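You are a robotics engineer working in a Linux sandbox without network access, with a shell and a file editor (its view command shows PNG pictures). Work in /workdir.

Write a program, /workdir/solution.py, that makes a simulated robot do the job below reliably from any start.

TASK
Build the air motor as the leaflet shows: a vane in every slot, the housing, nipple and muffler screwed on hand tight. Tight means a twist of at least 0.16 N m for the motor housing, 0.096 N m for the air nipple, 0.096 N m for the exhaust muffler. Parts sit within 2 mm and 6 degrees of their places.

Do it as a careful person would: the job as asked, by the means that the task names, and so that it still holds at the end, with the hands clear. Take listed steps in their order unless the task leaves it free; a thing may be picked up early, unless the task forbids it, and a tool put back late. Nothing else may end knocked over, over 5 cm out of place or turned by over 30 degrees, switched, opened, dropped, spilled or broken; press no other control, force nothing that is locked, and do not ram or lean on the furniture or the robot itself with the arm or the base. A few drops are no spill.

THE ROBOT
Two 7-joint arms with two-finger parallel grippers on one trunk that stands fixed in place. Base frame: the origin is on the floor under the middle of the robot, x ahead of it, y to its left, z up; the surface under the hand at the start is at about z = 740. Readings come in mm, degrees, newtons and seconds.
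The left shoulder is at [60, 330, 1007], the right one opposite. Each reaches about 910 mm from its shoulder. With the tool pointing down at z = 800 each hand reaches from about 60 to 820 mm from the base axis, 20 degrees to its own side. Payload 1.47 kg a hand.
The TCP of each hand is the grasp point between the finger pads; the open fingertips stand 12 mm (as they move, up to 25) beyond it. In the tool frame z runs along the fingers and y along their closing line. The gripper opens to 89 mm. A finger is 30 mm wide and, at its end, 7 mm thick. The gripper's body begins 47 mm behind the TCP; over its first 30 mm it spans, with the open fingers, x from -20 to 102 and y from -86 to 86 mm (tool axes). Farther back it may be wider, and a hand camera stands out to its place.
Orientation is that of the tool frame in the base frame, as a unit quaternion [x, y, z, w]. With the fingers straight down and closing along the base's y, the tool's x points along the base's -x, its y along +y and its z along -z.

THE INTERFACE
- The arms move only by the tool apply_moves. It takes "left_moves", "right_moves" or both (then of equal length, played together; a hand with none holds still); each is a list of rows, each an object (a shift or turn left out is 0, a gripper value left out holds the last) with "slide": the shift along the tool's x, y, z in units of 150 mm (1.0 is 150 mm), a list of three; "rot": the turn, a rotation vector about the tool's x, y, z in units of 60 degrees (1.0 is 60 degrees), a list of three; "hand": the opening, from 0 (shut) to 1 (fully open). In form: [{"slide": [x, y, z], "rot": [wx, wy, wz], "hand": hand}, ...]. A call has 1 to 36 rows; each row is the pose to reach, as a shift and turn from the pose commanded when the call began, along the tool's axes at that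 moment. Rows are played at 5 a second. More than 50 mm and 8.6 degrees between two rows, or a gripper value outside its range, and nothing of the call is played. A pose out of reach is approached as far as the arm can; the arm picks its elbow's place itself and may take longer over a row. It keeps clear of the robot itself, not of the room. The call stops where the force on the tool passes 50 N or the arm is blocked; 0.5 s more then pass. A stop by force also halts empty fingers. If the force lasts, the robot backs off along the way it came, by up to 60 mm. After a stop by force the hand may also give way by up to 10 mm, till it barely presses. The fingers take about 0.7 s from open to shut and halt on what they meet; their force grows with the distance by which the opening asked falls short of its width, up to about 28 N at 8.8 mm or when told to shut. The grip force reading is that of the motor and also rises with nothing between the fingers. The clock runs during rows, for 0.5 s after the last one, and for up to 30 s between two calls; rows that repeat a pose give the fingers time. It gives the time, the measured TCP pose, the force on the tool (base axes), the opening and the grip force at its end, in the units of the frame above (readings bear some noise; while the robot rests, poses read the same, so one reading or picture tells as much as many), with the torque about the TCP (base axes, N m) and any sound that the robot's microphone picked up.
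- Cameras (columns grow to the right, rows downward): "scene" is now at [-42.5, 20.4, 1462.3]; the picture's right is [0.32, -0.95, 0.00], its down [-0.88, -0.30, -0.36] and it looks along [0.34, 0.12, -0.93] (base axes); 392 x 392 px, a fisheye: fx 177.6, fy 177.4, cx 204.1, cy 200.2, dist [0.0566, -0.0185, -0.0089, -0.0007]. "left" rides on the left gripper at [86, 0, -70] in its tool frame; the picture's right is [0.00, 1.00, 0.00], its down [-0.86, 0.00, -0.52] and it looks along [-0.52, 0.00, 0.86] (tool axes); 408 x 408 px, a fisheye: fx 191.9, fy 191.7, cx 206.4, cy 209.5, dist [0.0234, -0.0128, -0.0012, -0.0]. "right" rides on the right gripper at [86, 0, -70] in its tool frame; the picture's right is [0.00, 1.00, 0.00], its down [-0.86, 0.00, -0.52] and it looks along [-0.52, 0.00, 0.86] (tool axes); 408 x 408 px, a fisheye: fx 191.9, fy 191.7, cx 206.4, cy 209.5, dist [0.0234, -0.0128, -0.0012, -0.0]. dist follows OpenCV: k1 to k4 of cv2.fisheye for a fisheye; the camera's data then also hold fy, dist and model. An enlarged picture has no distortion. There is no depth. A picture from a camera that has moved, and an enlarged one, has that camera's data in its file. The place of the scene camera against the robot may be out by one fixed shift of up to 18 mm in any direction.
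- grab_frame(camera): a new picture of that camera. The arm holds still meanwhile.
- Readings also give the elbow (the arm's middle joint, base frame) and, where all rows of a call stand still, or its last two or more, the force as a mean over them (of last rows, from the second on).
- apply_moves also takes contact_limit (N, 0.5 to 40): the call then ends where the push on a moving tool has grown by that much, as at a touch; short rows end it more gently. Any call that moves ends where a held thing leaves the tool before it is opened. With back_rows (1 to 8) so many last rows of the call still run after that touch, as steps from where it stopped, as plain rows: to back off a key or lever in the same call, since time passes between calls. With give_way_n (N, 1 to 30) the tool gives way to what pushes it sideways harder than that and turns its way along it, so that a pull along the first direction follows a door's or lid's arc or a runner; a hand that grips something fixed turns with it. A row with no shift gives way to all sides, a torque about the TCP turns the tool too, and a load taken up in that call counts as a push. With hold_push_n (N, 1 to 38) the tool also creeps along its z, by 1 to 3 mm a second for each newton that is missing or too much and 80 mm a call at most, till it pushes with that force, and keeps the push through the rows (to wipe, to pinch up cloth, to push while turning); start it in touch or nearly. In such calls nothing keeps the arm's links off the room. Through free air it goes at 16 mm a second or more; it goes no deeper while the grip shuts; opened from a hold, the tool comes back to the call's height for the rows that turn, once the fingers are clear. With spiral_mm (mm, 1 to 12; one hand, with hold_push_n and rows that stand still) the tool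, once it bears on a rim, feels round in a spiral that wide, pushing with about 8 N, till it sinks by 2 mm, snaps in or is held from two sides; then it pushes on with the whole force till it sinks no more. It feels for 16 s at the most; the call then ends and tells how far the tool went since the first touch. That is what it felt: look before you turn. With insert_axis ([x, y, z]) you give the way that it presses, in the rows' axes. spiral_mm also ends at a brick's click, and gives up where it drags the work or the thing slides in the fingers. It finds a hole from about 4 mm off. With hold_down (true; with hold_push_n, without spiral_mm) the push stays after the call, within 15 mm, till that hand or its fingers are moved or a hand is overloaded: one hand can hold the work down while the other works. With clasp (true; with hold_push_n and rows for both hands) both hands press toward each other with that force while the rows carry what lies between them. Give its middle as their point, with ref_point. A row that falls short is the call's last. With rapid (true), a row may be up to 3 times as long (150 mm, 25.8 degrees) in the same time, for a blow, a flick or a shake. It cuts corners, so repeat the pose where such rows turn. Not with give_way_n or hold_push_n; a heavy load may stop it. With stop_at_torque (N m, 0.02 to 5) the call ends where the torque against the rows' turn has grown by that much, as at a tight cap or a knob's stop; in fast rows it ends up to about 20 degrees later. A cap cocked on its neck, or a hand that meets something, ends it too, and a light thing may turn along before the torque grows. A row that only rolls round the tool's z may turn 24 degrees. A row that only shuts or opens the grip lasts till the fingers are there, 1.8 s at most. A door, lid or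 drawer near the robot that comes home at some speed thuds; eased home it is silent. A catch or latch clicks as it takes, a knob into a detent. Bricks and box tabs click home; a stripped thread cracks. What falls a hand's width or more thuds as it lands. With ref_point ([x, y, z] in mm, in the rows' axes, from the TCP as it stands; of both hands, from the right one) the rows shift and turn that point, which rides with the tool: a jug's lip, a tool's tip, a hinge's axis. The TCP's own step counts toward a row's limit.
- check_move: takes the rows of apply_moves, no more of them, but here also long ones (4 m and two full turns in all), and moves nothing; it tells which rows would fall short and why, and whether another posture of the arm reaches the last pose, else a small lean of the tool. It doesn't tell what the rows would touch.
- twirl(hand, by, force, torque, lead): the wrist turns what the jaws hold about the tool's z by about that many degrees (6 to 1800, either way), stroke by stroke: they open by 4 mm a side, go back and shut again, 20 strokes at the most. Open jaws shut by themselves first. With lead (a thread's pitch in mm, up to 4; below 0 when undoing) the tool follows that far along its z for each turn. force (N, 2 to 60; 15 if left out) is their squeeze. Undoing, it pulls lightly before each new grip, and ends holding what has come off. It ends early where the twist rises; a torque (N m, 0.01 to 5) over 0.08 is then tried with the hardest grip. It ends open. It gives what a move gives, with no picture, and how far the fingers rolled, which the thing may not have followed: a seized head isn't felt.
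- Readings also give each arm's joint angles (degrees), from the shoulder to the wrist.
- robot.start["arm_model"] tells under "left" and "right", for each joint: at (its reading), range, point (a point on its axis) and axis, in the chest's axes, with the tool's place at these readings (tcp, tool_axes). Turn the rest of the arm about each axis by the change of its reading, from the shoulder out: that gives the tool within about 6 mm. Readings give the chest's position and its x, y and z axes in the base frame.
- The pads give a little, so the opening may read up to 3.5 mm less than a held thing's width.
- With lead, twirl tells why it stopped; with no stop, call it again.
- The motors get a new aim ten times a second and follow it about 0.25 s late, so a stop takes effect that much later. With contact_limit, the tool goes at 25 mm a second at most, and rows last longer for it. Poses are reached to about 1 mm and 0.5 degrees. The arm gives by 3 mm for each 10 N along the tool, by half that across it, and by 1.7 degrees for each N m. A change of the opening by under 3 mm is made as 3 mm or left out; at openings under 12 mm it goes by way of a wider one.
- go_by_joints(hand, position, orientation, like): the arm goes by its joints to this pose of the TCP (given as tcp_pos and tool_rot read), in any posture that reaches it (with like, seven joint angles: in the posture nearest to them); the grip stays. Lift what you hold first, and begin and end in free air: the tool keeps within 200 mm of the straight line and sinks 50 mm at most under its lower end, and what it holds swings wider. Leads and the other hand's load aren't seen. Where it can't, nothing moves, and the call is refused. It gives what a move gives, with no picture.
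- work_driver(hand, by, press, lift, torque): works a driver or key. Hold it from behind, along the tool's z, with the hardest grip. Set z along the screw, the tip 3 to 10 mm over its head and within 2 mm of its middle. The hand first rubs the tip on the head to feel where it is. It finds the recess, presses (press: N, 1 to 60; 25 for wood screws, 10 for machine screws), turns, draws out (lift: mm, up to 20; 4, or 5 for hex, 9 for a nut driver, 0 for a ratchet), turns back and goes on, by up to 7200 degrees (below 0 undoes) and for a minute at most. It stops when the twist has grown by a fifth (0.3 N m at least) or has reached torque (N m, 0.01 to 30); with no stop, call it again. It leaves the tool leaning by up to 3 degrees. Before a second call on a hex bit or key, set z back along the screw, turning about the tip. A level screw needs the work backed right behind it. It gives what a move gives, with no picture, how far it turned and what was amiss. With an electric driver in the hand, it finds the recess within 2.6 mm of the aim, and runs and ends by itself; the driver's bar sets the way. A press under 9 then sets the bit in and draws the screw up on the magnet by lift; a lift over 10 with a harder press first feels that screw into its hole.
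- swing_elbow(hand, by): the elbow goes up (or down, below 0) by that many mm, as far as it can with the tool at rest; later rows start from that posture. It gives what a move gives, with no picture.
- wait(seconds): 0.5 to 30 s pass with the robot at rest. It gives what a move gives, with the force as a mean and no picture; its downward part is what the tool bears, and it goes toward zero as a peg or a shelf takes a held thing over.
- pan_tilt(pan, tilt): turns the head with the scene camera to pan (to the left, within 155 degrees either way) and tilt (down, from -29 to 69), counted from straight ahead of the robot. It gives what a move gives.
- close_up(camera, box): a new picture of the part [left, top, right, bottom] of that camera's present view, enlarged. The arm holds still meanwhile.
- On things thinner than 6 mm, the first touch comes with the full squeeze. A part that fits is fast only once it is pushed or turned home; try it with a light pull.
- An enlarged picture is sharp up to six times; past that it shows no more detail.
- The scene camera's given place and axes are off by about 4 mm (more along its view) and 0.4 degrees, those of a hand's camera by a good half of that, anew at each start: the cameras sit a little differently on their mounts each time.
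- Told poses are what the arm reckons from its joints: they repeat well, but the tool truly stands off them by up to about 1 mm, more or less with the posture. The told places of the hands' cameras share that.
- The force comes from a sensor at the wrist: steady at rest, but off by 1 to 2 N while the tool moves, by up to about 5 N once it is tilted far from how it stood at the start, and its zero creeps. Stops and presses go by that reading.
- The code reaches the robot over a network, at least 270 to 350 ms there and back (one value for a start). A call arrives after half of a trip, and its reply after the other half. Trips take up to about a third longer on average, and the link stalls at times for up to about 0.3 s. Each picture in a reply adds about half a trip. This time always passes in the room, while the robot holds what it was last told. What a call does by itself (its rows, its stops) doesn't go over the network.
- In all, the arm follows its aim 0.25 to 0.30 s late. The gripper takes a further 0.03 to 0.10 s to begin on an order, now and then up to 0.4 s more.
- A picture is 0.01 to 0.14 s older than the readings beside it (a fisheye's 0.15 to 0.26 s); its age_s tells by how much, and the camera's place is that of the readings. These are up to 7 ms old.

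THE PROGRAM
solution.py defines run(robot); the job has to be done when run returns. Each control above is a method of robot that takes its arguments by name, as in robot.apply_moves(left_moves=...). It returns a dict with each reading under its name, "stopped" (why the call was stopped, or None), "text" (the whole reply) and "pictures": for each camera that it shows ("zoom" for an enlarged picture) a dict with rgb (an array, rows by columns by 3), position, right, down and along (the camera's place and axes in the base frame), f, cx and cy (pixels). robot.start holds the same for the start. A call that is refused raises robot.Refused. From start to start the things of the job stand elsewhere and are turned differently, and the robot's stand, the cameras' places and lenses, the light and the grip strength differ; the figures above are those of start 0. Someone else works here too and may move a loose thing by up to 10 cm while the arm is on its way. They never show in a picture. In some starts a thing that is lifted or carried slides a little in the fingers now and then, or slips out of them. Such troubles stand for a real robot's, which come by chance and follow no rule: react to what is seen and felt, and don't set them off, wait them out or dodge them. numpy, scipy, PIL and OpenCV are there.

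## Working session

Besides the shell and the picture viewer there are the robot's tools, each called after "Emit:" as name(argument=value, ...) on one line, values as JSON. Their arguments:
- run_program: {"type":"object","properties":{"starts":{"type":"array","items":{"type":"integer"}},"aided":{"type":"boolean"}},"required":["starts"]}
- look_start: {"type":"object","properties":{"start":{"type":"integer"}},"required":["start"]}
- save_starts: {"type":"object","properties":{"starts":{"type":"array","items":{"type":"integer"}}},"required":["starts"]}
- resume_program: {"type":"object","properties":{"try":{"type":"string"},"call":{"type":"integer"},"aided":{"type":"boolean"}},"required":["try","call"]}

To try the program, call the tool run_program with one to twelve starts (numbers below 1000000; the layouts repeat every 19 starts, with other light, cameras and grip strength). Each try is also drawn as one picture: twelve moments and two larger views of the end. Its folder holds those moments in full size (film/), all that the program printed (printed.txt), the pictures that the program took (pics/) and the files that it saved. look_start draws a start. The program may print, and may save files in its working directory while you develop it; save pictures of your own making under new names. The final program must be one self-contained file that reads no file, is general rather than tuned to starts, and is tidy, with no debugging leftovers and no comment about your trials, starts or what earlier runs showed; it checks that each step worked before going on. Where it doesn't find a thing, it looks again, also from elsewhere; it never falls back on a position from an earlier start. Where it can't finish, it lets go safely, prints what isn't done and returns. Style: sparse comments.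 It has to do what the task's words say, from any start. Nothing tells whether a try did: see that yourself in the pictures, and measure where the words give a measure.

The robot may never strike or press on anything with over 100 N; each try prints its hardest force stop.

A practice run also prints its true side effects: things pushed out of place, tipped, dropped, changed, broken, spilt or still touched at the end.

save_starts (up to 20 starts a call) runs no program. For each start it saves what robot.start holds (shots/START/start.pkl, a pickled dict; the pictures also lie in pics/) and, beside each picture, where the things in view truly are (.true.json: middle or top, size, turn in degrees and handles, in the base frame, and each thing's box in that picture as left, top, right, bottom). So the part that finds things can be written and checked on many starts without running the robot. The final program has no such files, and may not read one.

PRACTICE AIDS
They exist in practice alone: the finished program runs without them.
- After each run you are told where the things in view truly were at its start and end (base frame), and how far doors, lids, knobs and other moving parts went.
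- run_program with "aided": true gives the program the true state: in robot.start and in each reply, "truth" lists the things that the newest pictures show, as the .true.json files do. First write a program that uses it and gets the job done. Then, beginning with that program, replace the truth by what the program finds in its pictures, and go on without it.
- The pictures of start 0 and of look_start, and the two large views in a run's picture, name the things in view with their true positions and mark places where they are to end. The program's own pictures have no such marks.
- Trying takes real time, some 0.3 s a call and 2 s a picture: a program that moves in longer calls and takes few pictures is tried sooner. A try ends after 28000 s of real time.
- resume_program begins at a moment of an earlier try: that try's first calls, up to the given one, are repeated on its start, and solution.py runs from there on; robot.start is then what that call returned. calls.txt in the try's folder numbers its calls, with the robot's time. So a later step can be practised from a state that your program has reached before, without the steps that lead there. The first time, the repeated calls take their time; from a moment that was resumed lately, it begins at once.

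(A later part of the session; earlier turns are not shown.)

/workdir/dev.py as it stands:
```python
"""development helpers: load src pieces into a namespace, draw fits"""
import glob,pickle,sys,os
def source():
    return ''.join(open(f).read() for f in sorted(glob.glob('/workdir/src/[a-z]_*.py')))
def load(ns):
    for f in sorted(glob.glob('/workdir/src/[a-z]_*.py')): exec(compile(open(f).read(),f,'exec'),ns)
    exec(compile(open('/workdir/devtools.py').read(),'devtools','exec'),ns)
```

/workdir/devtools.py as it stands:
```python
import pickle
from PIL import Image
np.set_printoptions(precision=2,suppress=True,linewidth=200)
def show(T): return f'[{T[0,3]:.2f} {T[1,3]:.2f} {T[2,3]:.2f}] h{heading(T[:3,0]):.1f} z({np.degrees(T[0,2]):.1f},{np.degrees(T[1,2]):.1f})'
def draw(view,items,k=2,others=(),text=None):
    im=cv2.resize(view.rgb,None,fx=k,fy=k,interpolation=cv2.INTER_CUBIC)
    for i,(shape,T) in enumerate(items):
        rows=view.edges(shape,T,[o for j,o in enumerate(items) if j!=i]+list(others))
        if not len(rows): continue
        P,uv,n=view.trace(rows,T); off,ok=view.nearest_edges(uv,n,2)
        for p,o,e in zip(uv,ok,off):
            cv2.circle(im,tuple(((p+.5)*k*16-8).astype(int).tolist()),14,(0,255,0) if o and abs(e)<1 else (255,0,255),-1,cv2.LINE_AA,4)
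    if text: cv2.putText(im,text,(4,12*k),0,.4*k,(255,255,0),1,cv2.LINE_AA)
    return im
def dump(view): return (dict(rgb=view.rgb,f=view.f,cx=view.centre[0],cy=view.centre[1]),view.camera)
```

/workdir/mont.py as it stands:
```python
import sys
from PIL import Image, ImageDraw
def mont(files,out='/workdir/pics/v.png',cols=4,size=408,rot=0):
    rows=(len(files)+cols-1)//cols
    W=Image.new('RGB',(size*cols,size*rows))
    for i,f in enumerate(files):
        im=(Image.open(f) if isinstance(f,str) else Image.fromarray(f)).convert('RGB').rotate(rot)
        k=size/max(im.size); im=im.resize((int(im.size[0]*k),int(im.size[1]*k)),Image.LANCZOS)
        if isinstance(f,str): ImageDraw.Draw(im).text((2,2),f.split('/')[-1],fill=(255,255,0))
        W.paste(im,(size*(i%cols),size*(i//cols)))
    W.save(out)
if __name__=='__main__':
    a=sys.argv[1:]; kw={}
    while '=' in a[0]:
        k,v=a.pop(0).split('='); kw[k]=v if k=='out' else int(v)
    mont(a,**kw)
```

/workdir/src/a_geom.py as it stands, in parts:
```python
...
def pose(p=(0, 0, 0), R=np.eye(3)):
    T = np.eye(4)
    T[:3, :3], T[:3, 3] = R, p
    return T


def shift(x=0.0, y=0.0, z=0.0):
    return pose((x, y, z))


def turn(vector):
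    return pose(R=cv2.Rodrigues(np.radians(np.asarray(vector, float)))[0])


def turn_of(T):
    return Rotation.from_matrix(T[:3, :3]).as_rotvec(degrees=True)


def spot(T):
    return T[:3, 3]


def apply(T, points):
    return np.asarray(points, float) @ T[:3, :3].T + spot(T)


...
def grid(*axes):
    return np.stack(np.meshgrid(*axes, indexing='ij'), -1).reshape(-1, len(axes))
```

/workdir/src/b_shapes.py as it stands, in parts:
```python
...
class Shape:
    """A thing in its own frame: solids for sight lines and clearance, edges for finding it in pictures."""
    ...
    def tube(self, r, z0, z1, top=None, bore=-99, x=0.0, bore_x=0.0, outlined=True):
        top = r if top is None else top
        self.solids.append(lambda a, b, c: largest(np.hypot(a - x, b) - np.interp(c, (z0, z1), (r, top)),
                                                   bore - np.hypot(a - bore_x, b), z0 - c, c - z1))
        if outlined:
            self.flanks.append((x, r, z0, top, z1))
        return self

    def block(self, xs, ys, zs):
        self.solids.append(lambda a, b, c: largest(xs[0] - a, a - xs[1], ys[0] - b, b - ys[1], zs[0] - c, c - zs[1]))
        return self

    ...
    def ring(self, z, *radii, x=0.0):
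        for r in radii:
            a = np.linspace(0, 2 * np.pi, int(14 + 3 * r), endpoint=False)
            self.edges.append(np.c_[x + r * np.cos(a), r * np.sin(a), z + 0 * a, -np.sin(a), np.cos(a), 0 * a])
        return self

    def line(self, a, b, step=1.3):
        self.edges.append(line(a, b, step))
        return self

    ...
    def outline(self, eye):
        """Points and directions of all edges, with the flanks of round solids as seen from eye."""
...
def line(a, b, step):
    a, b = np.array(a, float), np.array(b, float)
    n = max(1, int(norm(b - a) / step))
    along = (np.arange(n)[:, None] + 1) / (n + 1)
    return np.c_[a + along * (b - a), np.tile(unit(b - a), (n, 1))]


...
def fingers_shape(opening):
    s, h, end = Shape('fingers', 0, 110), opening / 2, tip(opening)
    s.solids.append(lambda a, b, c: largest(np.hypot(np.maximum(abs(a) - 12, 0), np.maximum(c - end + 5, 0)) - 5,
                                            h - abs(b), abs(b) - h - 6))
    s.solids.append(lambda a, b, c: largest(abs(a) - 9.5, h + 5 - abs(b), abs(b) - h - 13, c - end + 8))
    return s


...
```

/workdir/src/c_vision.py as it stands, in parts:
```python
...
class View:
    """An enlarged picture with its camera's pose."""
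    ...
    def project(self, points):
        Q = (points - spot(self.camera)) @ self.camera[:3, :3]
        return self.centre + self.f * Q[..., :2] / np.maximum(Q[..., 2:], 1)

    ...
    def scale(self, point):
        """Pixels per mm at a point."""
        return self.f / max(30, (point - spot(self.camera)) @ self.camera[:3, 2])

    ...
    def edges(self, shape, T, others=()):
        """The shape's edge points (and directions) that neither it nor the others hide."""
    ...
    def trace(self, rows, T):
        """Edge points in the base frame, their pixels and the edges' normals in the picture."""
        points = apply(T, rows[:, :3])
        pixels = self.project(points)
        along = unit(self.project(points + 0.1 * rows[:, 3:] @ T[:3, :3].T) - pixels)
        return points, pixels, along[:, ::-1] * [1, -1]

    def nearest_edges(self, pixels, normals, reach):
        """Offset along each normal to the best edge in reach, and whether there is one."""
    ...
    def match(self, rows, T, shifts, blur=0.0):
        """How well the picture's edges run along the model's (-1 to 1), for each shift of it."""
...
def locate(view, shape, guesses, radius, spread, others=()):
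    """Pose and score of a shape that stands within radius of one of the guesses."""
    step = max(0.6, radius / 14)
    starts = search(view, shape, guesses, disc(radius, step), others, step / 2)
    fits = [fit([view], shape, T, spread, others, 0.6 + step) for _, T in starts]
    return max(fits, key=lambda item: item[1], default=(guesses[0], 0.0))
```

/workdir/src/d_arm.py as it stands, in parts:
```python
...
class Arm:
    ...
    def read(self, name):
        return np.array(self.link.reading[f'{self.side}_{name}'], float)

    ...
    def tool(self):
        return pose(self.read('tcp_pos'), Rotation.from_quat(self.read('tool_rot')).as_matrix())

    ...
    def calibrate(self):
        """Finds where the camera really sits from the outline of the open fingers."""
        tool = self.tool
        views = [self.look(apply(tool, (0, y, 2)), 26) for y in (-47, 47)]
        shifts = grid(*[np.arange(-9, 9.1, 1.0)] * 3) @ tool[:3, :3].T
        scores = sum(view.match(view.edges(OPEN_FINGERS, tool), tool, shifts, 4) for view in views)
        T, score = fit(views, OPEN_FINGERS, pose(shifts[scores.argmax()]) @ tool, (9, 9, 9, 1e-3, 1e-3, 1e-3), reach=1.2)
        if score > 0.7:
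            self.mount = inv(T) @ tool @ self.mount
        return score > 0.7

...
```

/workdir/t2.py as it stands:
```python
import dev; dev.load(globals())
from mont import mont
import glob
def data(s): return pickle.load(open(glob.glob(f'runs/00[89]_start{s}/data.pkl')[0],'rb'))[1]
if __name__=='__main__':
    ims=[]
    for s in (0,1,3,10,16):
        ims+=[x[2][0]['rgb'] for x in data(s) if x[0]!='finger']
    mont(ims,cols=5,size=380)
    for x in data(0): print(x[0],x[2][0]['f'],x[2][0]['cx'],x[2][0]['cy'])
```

View /workdir/pics/v.png

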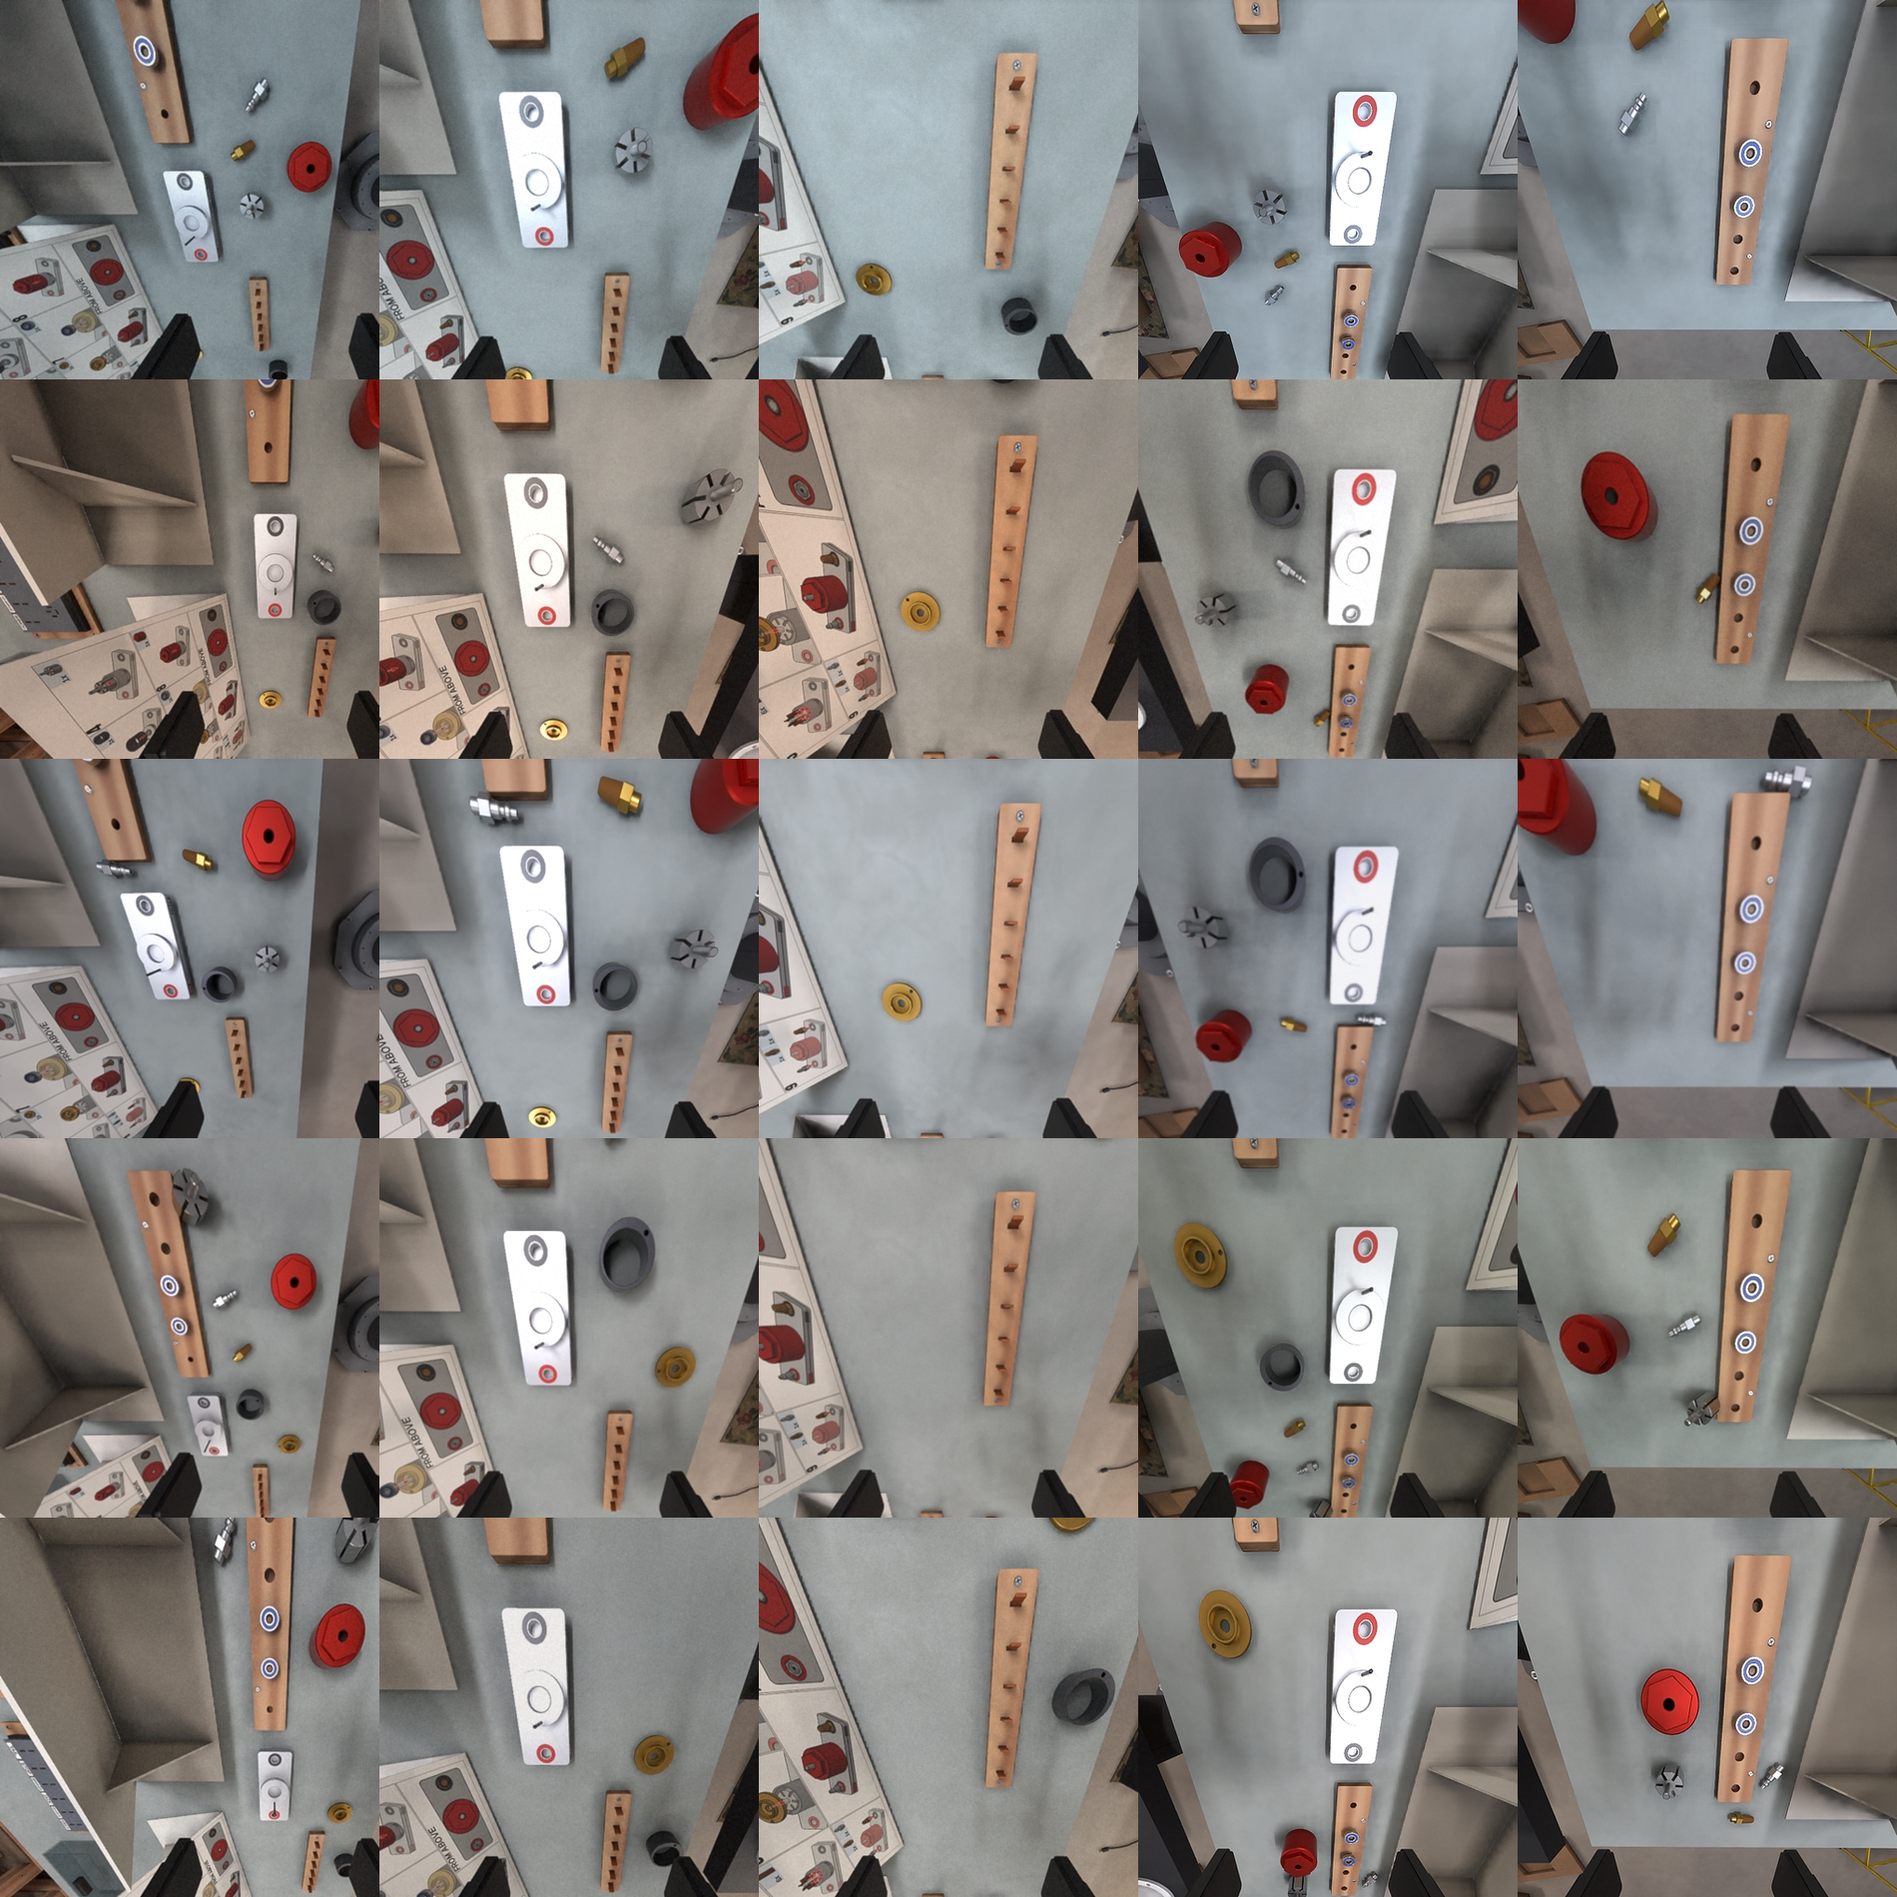

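```bash
cd /workdir && cat >> devtools.py <<'E'
def tune(build,p,groups,free,reaches=(3,2,1,.6,.4)):
    """groups: list of [views,T,spread,others]; fits params and the poses jointly"""
    from scipy.optimize import least_squares
    p=dict(p)
    for reach in reaches:
        M=[]; s=build(p)
        for gi,g in enumerate(groups):
            for v in g[0]:
                eye=apply(inv(g[1]),spot(v.camera)); allr=s.outline(eye); vis=v.edges(s,g[1],g[3])
                keep={r.tobytes() for r in vis}; idx=np.array([i for i,r in enumerate(allr) if r.tobytes() in keep],int)
                if len(idx)<5: continue
                P,uv,n=v.trace(allr[idx],g[1]); w=max(2,reach*v.scale(spot(g[1]))); off,ok=v.nearest_edges(uv,n,w)
                base=allr[idx][ok][:,:3]; dP=[]
                for k in free:
                    for h in(1e-4,-1e-4):
                        o=build({**p,k:p[k]+h}).outline(eye)
                        if len(o)==len(allr): break
                    dP.append((o[idx][ok][:,:3]-base)/h)
                M.append((gi,v,base,np.array(dP).reshape(len(free),-1,3),(uv+n*off[:,None])[ok],n[ok],w/3))
        def poses(x): return [pose(spot(g[1])+d[:3],(turn(d[3:])@g[1])[:3,:3]) for g,d in zip(groups,x[len(free):].reshape(-1,6))]
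        def res(x):
            T=poses(x); o=[]
            for gi,v,base,dP,e,n,w in M:
                r=((v.project(apply(T[gi],base+np.tensordot(x[:len(free)],dP,1)))-e)*n).sum(1)
                o.append(np.sign(r)*w*np.sqrt(np.log1p((r/w)**2)))
            return np.concatenate(o+[x[:len(free)]/3]+[3*d/np.array(g[2]) for g,d in zip(groups,x[len(free):].reshape(-1,6))])
        x=least_squares(res,np.zeros(len(free)+6*len(groups)),max_nfev=10).x
        for k,d in zip(free,x): p[k]+=d
        for g,T in zip(groups,poses(x)): g[1]=T
    print({k:round(float(v),2) for k,v in p.items()})
    return p
E
cat > t3.py <<'E'
from t2 import *
LAY={0:(670,-20),1:(520,-70),2:(620,-20),3:(720,-70),4:(570,130),5:(570,130),6:(570,30),7:(620,130),8:(520,30),9:(620,-70),10:(670,130),11:(570,80),12:(520,-20),13:(620,30),14:(520,80),16:(520,80),15:(620,80),17:(620,-20),18:(670,80)}
def views(s,verbose=False,rot=.25):
    D=data(s); out=[]
    for side in('left','right'):
        F=[x for x in D if x[0]=='finger' and x[1]==side]; tool=F[0][3]; V=[View(*x[2]) for x in F]
        shifts = grid(*[np.arange(-9, 9.1, 1.0)] * 3) @ tool[:3, :3].T
        scores = sum(view.match(view.edges(OPEN_FINGERS, tool), tool, shifts, 4) for view in V)
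        T, score = fit(V, OPEN_FINGERS, pose(shifts[scores.argmax()]) @ tool, (9, 9, 9, rot,rot,rot), reach=1.2)
        mount=inv(T)@tool@CAMERA_MOUNT
        if verbose: print(s,side,round(score,2),spot(mount),turn_of(mount@inv(CAMERA_MOUNT)),end=' ')
        vs=[View(x[2][0],x[3]@mount) for x in D if x[0]!='finger' and x[1]==side]
        for v,x in zip(vs,[x for x in D if x[0]!='finger' and x[1]==side]): v.tool=x[3]
        if verbose:
            T,sc=locate(vs[-2],MANIFOLD,[shift(*LAY[s],740)@turn(Z*90)],8,(20,20,5,.1,.1,10)); e=spot(T)-[*LAY[s],740]; print(e,round(sc,2),round(vs[-2].grain,1)); E.append(e)
        out+=vs
    return out
if __name__=='__main__':
    for rot in(1e-3,.25):
        E=[]
        for s in range(19): views(s,True,rot)
        E=np.array(E); print(E[::2].mean(0),E[1::2].mean(0),E[::2].std(0),E[1::2].std(0))
E
python3 t3.py | tail -41; python3 t3.py | sed -n 39p
```

```text
18 right 0.99 [ 87.04   1.59 -69.57] [ 0.  0. -0.] [ 0.65 -1.14 -0.3 ] 0.86 0.9
[ 0.18  0.17 -0.58] [-0.17 -0.43 -0.51] [0.74 0.83 0.54] [0.87 0.57 0.61]
0 left 0.99 [ 84.84   1.52 -69.61] [-0.1   0.05  0.08] [-0.09  0.93 -1.11] 0.87 1.6
0 right 0.95 [ 86.08   0.86 -72.82] [ 0.12  0.02 -0.12] [ 0.17 -0.07 -0.45] 0.85 1.0
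1 left 0.91 [ 86.55  -0.54 -74.63] [-0.12  0.01  0.05] [-0.01  0.89 -0.18] 0.87 1.5
1 right 0.92 [ 85.37   2.33 -70.26] [ 0.13  0.02 -0.17] [-0.63  0.18 -0.24] 0.84 1.6
2 left 0.93 [ 85.39   0.35 -72.63] [-0.1   0.04  0.14] [ 0.27 -0.44 -0.52] 0.87 1.2
2 right 0.96 [ 85.03   0.3  -68.43] [-0.02  0.03  0.01] [-1.73  0.64 -0.61] 0.84 1.6
3 left 1.0 [ 85.98  -1.33 -65.75] [-0.1   0.03  0.08] [-0.21 -1.67  0.17] 0.87 1.0
3 right 0.98 [ 82.71  -0.18 -70.18] [0.03 0.02 0.03] [-0.44 -0.91 -0.41] 0.86 0.9
4 left 0.99 [ 86.93  -0.87 -70.55] [ 0.08  0.05 -0.1 ] [ 0.25  0.26 -0.68] 0.88 1.3
4 right 0.93 [ 82.34  -0.5  -69.43] [-0.06  0.02  0.1 ] [-1.18 -0.28 -0.66] 0.83 1.3
5 left 0.97 [ 84.59   0.97 -71.41] [ 0.01  0.02 -0.03] [ 0.07  0.13 -0.76] 0.87 1.2
5 right 0.92 [ 85.77   3.3  -70.52] [ 0.06  0.04 -0.06] [-1.41  0.53 -0.34] 0.84 1.4
6 left 0.98 [ 83.45   0.65 -65.24] [ 0.1   0.04 -0.14] [-0.33  0.55 -0.98] 0.88 1.1
6 right 0.85 [ 85.38  -0.21 -73.32] [-0.04 -0.    0.04] [1.63 0.28 1.23] 0.86 1.4
7 left 0.99 [ 84.79  -0.86 -67.38] [ 0.01  0.03 -0.01] [ 0.6  -1.7   0.06] 0.87 1.0
7 right 0.99 [ 85.19  -0.66 -72.52] [-0.01  0.03  0.01] [ 0.25 -0.33 -1.  ] 0.87 0.9
8 left 0.95 [ 83.17  -1.89 -68.9 ] [-0.16  0.03  0.17] [ 1.02  0.73 -0.54] 0.88 1.0
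8 right 0.93 [ 84.55  -0.14 -65.99] [ 0.09  0.05 -0.07] [ 0.51 -0.94  0.49] 0.83 1.3
9 left 0.98 [ 83.25   0.49 -69.65] [ 0.01  0.02 -0.04] [-0.37 -1.13 -0.53] 0.86 1.0
9 right 0.97 [ 86.21  -0.95 -73.14] [ 0.06  0.05 -0.04] [-0.99 -0.34 -0.79] 0.84 1.2
10 left 0.97 [ 86.68   2.26 -73.53] [-0.04  0.01  0.  ] [-0.51  0.06 -0.36] 0.87 1.1
10 right 0.98 [ 84.7    0.75 -69.22] [ 0.17  0.03 -0.12] [-0.17 -0.06 -0.12] 0.89 1.0
11 left 0.97 [ 88.44  -0.7  -71.94] [-0.14  0.03  0.12] [ 0.23 -0.25 -0.21] 0.87 1.2
11 right 0.95 [ 87.38   0.65 -71.99] [-0.06  0.02  0.06] [-0.84  0.04 -1.14] 0.86 1.0
12 left 0.94 [ 85.17  -0.11 -70.62] [-0.09  0.04  0.06] [-0.23  0.74 -1.13] 0.9 0.8
12 right 0.91 [ 84.29  -2.31 -70.22] [ 0.1   0.02 -0.08] [-1.02 -0.73 -0.63] 0.85 1.2
13 left 0.96 [ 89.22  -1.14 -72.57] [ 0.15  0.05 -0.13] [ 0.07  0.3  -1.55] 0.88 1.6
13 right 0.97 [ 86.27   2.33 -70.86] [ 0.08  0.04 -0.1 ] [-0.98 -1.12 -1.08] 0.86 1.0
14 left 0.98 [ 84.76   0.55 -64.3 ] [ 0.1   0.05 -0.11] [-0.55  0.15 -0.55] 0.87 1.0
14 right 0.97 [ 84.34   1.69 -70.27] [-0.01  0.05  0.01] [-0.77 -0.74 -1.26] 0.87 0.9
15 left 0.97 [ 84.02   3.1  -67.  ] [-0.    0.04 -0.07] [-0.08  0.96 -0.12] 0.84 0.9
15 right 0.99 [ 89.1   -0.27 -74.12] [ 0.21  0.05 -0.2 ] [-1.37 -0.03 -1.07] 0.85 1.0
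16 left 0.98 [ 86.3   -1.55 -68.01] [ 0.03  0.04 -0.06] [ 0.98  0.67 -0.38] 0.87 1.5
16 right 0.95 [ 85.77  -0.38 -72.07] [ 0.09  0.03 -0.08] [-0.12 -0.94 -0.53] 0.86 0.8
17 left 0.96 [ 87.52  -0.59 -74.02] [ 0.03  0.04 -0.04] [ 0.74  0.57 -0.43] 0.85 1.7
17 right 0.93 [ 84.93  -0.15 -66.98] [-0.05  0.02  0.13] [0.66 0.22 0.01] 0.86 1.6
18 left 0.99 [ 81.44   0.88 -66.52] [ 0.14  0.02 -0.17] [ 1.03 -0.67  0.37] 0.88 1.1
18 right 0.99 [ 86.94   1.55 -69.68] [ 0.1   0.05 -0.09] [ 0.14 -0.88 -0.34] 0.86 0.9
[ 0.15  0.06 -0.5 ] [-0.44 -0.29 -0.47] [0.49 0.81 0.46] [0.83 0.53 0.59]
[ 0.18  0.17 -0.58] [-0.17 -0.43 -0.51] [0.74 0.83 0.54] [0.87 0.57 0.61]
```

```bash
cd /workdir && sed -i 's/(9, 9, 9, 1e-3, 1e-3, 1e-3)/(9, 9, 9, 0.25, 0.25, 0.25)/' src/d_arm.py && cat > t4.py <<'E'
from t3 import *
def rack(p):
    s=Shape('rack',p['h'],150).block((-p['w'],p['w']),(p['a'],p['b']),(0,p['h']))
    for k in(-1,1): s.line((k*p['w'],p['a']+4,p['h']),(k*p['w'],p['b']-4,p['h']),p.get('st',2.51))
    for y in(p['a'],p['b']): s.line((-p['w']+3,y,p['h']),(p['w']-3,y,p['h']),1.51)
    return s
VS={s:views(s) for s in (0,1,2,5,7,9,11,13)}
for name,p,off in(('vane',dict(w=20,a=-118,b=118,h=19),(-110,245)),('bear',dict(w=22,a=-130,b=130,h=18),(10,-241))):
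    G=[[[v for v in VS[s]],shift(LAY[s][0]+off[0],LAY[s][1]+off[1],739.6),(.3,.3,.1,.01,.01,.1),[]] for s in VS]
    p=tune(rack,p,G,list(p),(8,5,3,2,1))
    globals()[name]=[draw(v,[(rack(p),g[1])]) for g in G[:2] for v in (g[0][2 if name=='vane' else 4],g[0][1 if name=='vane' else 3])]
def man(p):
    s = Shape('manifold', BOSS, 86).block((-82, 82), (-33, 33), (0, DECK))
    s.tube(29, DECK, BOSS, bore=13.1, outlined=False).tube(p['pr'], BOSS, PIN_TOP, x=p['px']).ring(p['bz'], p['R'], p['r'])
    for k in (-1, 1):
        s.ring(DECK, p['ro'], p['ri'], x=k * p['port'])
        s.line((-77, k * p['w'], DECK), (77, k * p['w'], DECK), 2.5).line((k * p['l'], -28, DECK), (k * p['l'], 28, DECK), 2.5)
    return s
m,D=pickle.load(open('runs/007_start1/data.pkl','rb')); out=pickle.load(open('old/c8.pkl','rb')); G=[]
for x in D:
    if '_m' in x['name']:
        h=x['hand']; tool=pose(x['read'][h+'_tcp_pos'],Rotation.from_quat(x['read'][h+'_tool_rot']).as_matrix())
        G.append([[View(x['pic'],tool@pose(*out[h]))],shift(520,-70,740)@turn(Z*90),(2,2,.4,.1,.1,2),[(fingers_shape(89),tool)]])
p=dict(pr=2,px=24.65,bz=34,R=28.68,r=14.15,ro=13.15,ri=7.7,port=66.15,w=32.85,l=81.9)
p=tune(man,p,G,list(p),(1.5,1,.6,.4))
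mont(vane+bear,size=480)
E
python3 t4.py
```

```text
{'w': 19.63, 'a': -115.43, 'b': 114.54, 'h': 16.47}
{'w': 28.17, 'a': -130.97, 'b': 125.95, 'h': 13.68}
{'pr': 1.8, 'px': 24.66, 'bz': 33.59, 'R': 28.6, 'r': 14.2, 'ro': 13.15, 'ri': 7.91, 'port': 66.11, 'w': 32.85, 'l': 81.86}
```

View /workdir/pics/v.png

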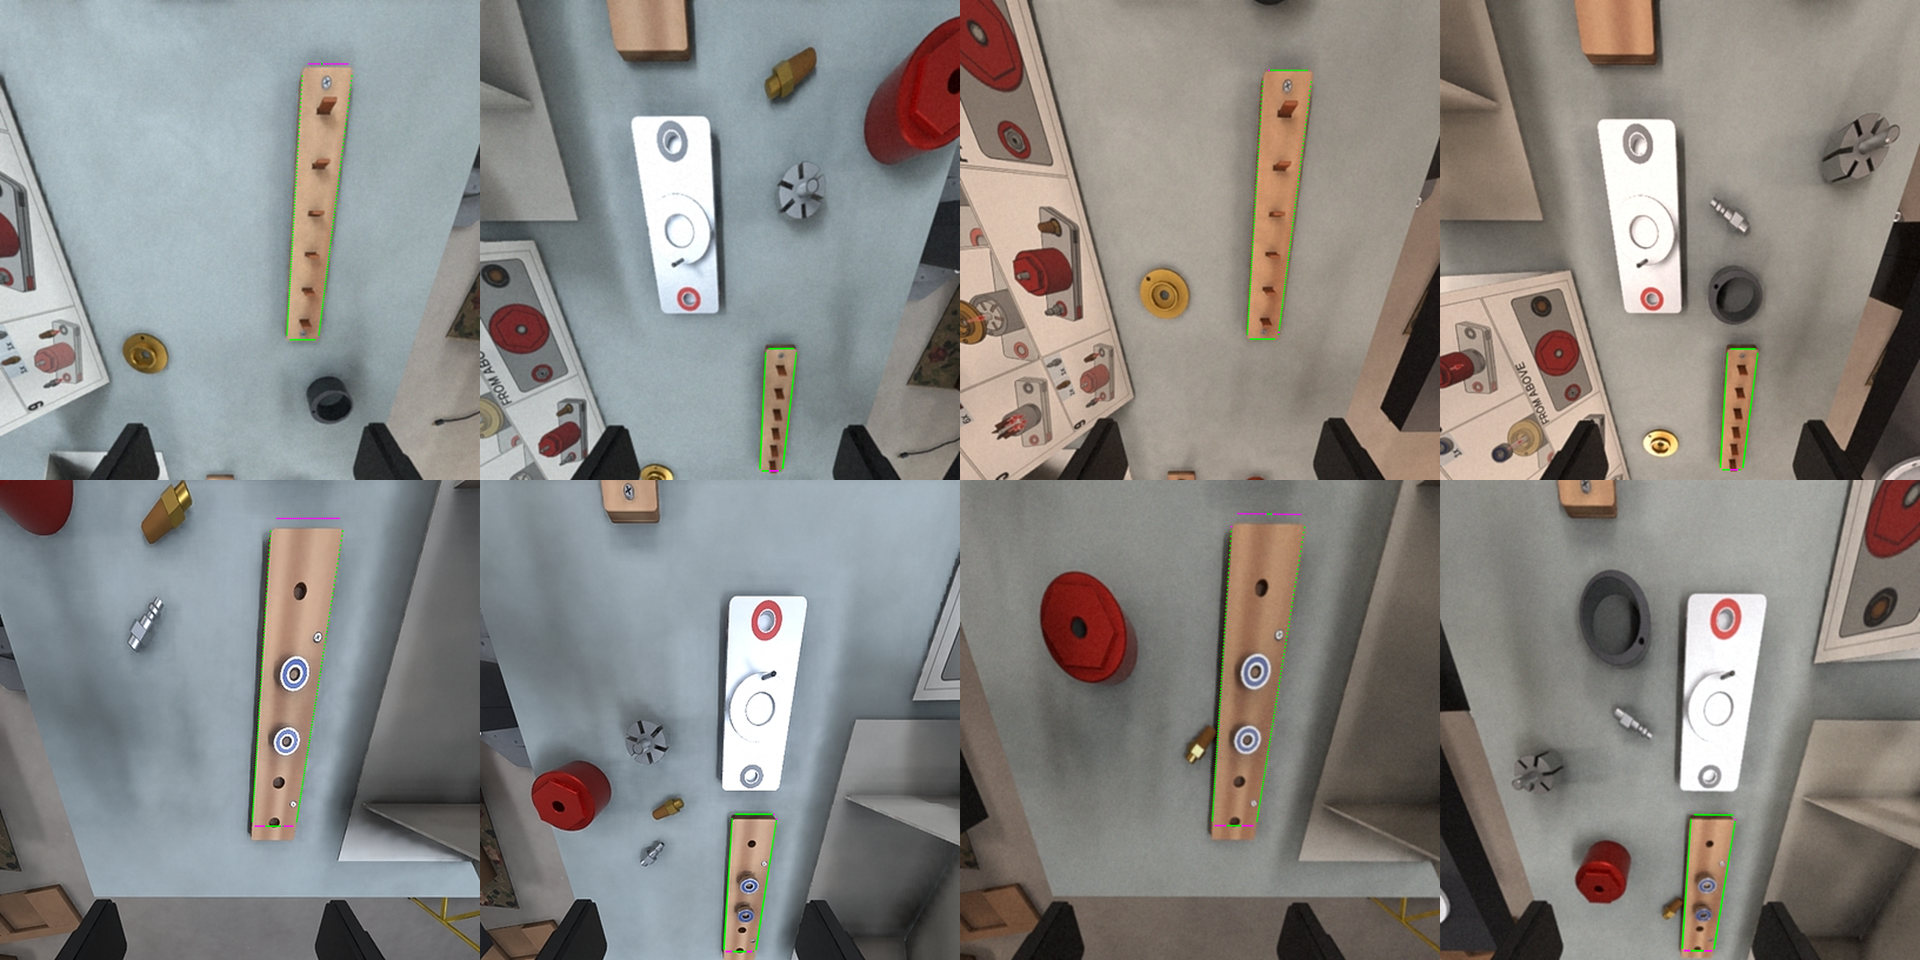

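```bash
cd /workdir && cat > t4.py <<'E'
from t3 import *
def rack(p):
    s=Shape('rack',p['h'],150).block((-p['w'],p['w']),(p['a'],p['b']),(0,p['h']))
    for k in(-1,1): s.line((k*p['w'],p['a']+4,p['h']),(k*p['w'],p['b']-4,p['h']),p.get('st',2.51))
    for y in(p['a'],p['b']): s.line((-p['w']+3,y,p['h']),(p['w']-3,y,p['h']),1.51)
    return s
VS={s:views(s) for s in (0,1,2,5,7,9,11,13)}
for name,p,off in(('vane',dict(w=20,a=-114,b=114,h=20),(-110,245)),('bear',dict(w=28,a=-152,b=122,h=18),(10,-241))):
    G=[[[v for v in VS[s]],shift(LAY[s][0]+off[0],LAY[s][1]+off[1],739.6),(.3,.3,.1,.01,.01,.1),[]] for s in VS]
    p=tune(rack,p,G,list(p),(3,2,1,1))
    globals()[name]=[draw(v,[(rack(p),g[1])]) for g in G[:1] for v in (g[0][2 if name=='vane' else 4],g[0][1 if name=='vane' else 3])]
import json
def V4(n):
    return n
print(sorted(glob.glob('runs/004_start1/pics/*zoom*.png'))[-20:]); print(open('old/c2.py').read()); print(open('old/c3.py').read())
mont(vane+bear,size=480)
E
python3 t4.py
```

```text
{'w': 19.63, 'a': -115.25, 'b': 114.68, 'h': 16.33}
{'w': 28.09, 'a': -149.77, 'b': 120.76, 'h': 14.69}
['runs/004_start1/pics/019_zoom.png', 'runs/004_start1/pics/021_zoom.png', 'runs/004_start1/pics/026_zoom.png', 'runs/004_start1/pics/029_zoom.png', 'runs/004_start1/pics/033_zoom.png', 'runs/004_start1/pics/036_zoom.png', 'runs/004_start1/pics/042_zoom.png', 'runs/004_start1/pics/046_zoom.png', 'runs/004_start1/pics/049_zoom.png', 'runs/004_start1/pics/053_zoom.png', 'runs/004_start1/pics/056_zoom.png', 'runs/004_start1/pics/060_zoom.png', 'runs/004_start1/pics/063_zoom.png', 'runs/004_start1/pics/067_zoom.png', 'runs/004_start1/pics/070_zoom.png', 'runs/004_start1/pics/074_zoom.png', 'runs/004_start1/pics/077_zoom.png', 'runs/004_start1/pics/081_zoom.png', 'runs/004_start1/pics/084_zoom.png',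 'runs/004_start1/pics/088_zoom.png']
from cal import *
from mont import mont
import glob
p,d,T=pickle.load(open('c1.pkl','rb'))
Z=sorted(glob.glob('runs/004_start1/pics/*zoom.json'))[9:]
N=[n+s for n in('plate','vane','man','liner','nip','rotor','hous','muf','bear') for s in('_top','_obl')]
W={n:load(z[:-5]) for n,z in zip(N,Z)}
def grid(im,half,k,step=5):
    im=im.copy(); im=(255*(im/255.)**.7).astype(np.uint8)
    for g in np.arange(-half//step*step,half+1,step):
        q=int(round((g+half)*k-.5)); ov=im.copy(); cv2.line(ov,(q,0),(q,2000),(0,255,255)); cv2.line(ov,(0,q),(2000,q),(0,255,255)); a=.5 if g==0 else .2; im=cv2.addWeighted(ov,a,im,1-a,0)
    return im
if __name__=='__main__':
    Rz=lambda a:Rot.from_euler('z',a,degrees=True).as_matrix()
    o=[]
    for n,c,half,a in(('nip_top',[436,-85,748.5],25,57-90),('muf_top',[484,-347,748.5],25,143-90),('rotor_top',[333,-131,784],25,38),('liner_top',[427,-8,776],30,149),('bear_top',[530,-283,772],15,0),('hous_top',[389,-261,809],35,-3)):
        k=300/half; o.append(grid(ortho(W[n],c,half,k,d,R=Rz(a)),half,k))
    mont(o,cols=3,size=600)

from c2 import *
def Rz(a): return Rot.from_euler('z',a,degrees=True).as_matrix()
def T_(p,o):
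    R=Rz(p.get('a',0)); return [(P@R.T+[p['x'],p['y'],0],t@R.T) for P,t in o]
def liner(p,v):
    return T_(p,[circ([0,0,p['z']],p['R']),circ([p['e'],0,p['z']],p['r']),circ([-p['h'],0,p['z']],p['hr'],20)])+[sil([p['x'],p['y']],p['Rs'],742,774,v.c)]
def rotor(p,v):
    o=[circ([0,0,p['z']],p['R']),circ([0,0,p['zs']],p['rs'],24)]
    for k in range(6):
        R=Rz(30+60*k); w=p['w']; z=p['z']
        for a,b in(([p['ri']+.5,w,z],[19,w,z]),([p['ri']+.5,-w,z],[19,-w,z]),([p['ri'],-1.5,z],[p['ri'],1.5,z])):
            o.append(seg(R@a,R@b,6))
    return T_(p,o)+[sil([p['x'],p['y']],p['sh'],790,816,v.c),sil([p['x'],p['y']],p['Rs'],750,782,v.c)]
def hous(p,v):
    o=[circ([0,0,p['z']],p['R']),circ([0,0,p['zh']],p['r'],24)]
    for k in range(6): o.append(seg(Rz(60*k)@[-11,p['af'],p['zh']],Rz(60*k)@[11,p['af'],p['zh']],8))
    return T_(p,o)+[sil([p['x'],p['y']],p['Rs'],745,790,v.c)]
def bear(p,v):
    return T_(p,[circ([0,0,p['z']],p[k]) for k in('r1','r2','r3','r4')])
def plate(p,v):
    return T_(p,[circ([0,0,p['z']],p['R']),circ([0,0,p['zh']],p['rh']),circ([0,0,p['zh']],p['rp']),circ([-p['h'],0,p['z']],p['hr'],20),circ([0,0,p['zf']],p['rc'],24)])
o=[]
for n,m,p0 in(('liner',liner,dict(x=427,y=-8,a=150,z=776,R=28.7,e=3,r=23.4,h=24.6,hr=2.5,Rs=29)),
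 ('rotor',rotor,dict(x=333,y=-130.4,a=38,z=784,R=19.6,zs=819.6,rs=3.7,w=1.9,ri=8.8,sh=5,Rs=20)),
 ('hous',hous,dict(x=389,y=-260.5,a=-3,z=796,R=32.5,zh=809,r=6.2,af=22.6,Rs=32.5)),
 ('bear',bear,dict(x=529.7,y=-282.6,z=772,r1=12.7,r2=10.8,r3=7,r4=5.2)),
 ('plate',plate,dict(x=531,y=238,a=132,z=746,R=28.8,zh=754,rh=16,rp=14,h=24.7,hr=2.4,zf=746,rc=5.8))):
    views=[W[n+'_top'],W[n+'_obl']]
    if n=='plate': q,dd,T,ims=bundle(views,m,p0,[k for k in p0 if k not in('x','y','z')],d*0,dprior=(3,.01),tprior=(.1,.01),rs=(20,12,8,5,3,2))
    else: q,dd,T,ims=bundle(views,m,p0,list(p0),d,dprior=(.01,.01),tprior=(.1,.01),rs=(8,5,3,2,2))
    print(n,{k:round(float(v),2) for k,v in q.items()},dd); o.append(ims[1])
mont(o,cols=3,size=600)
```

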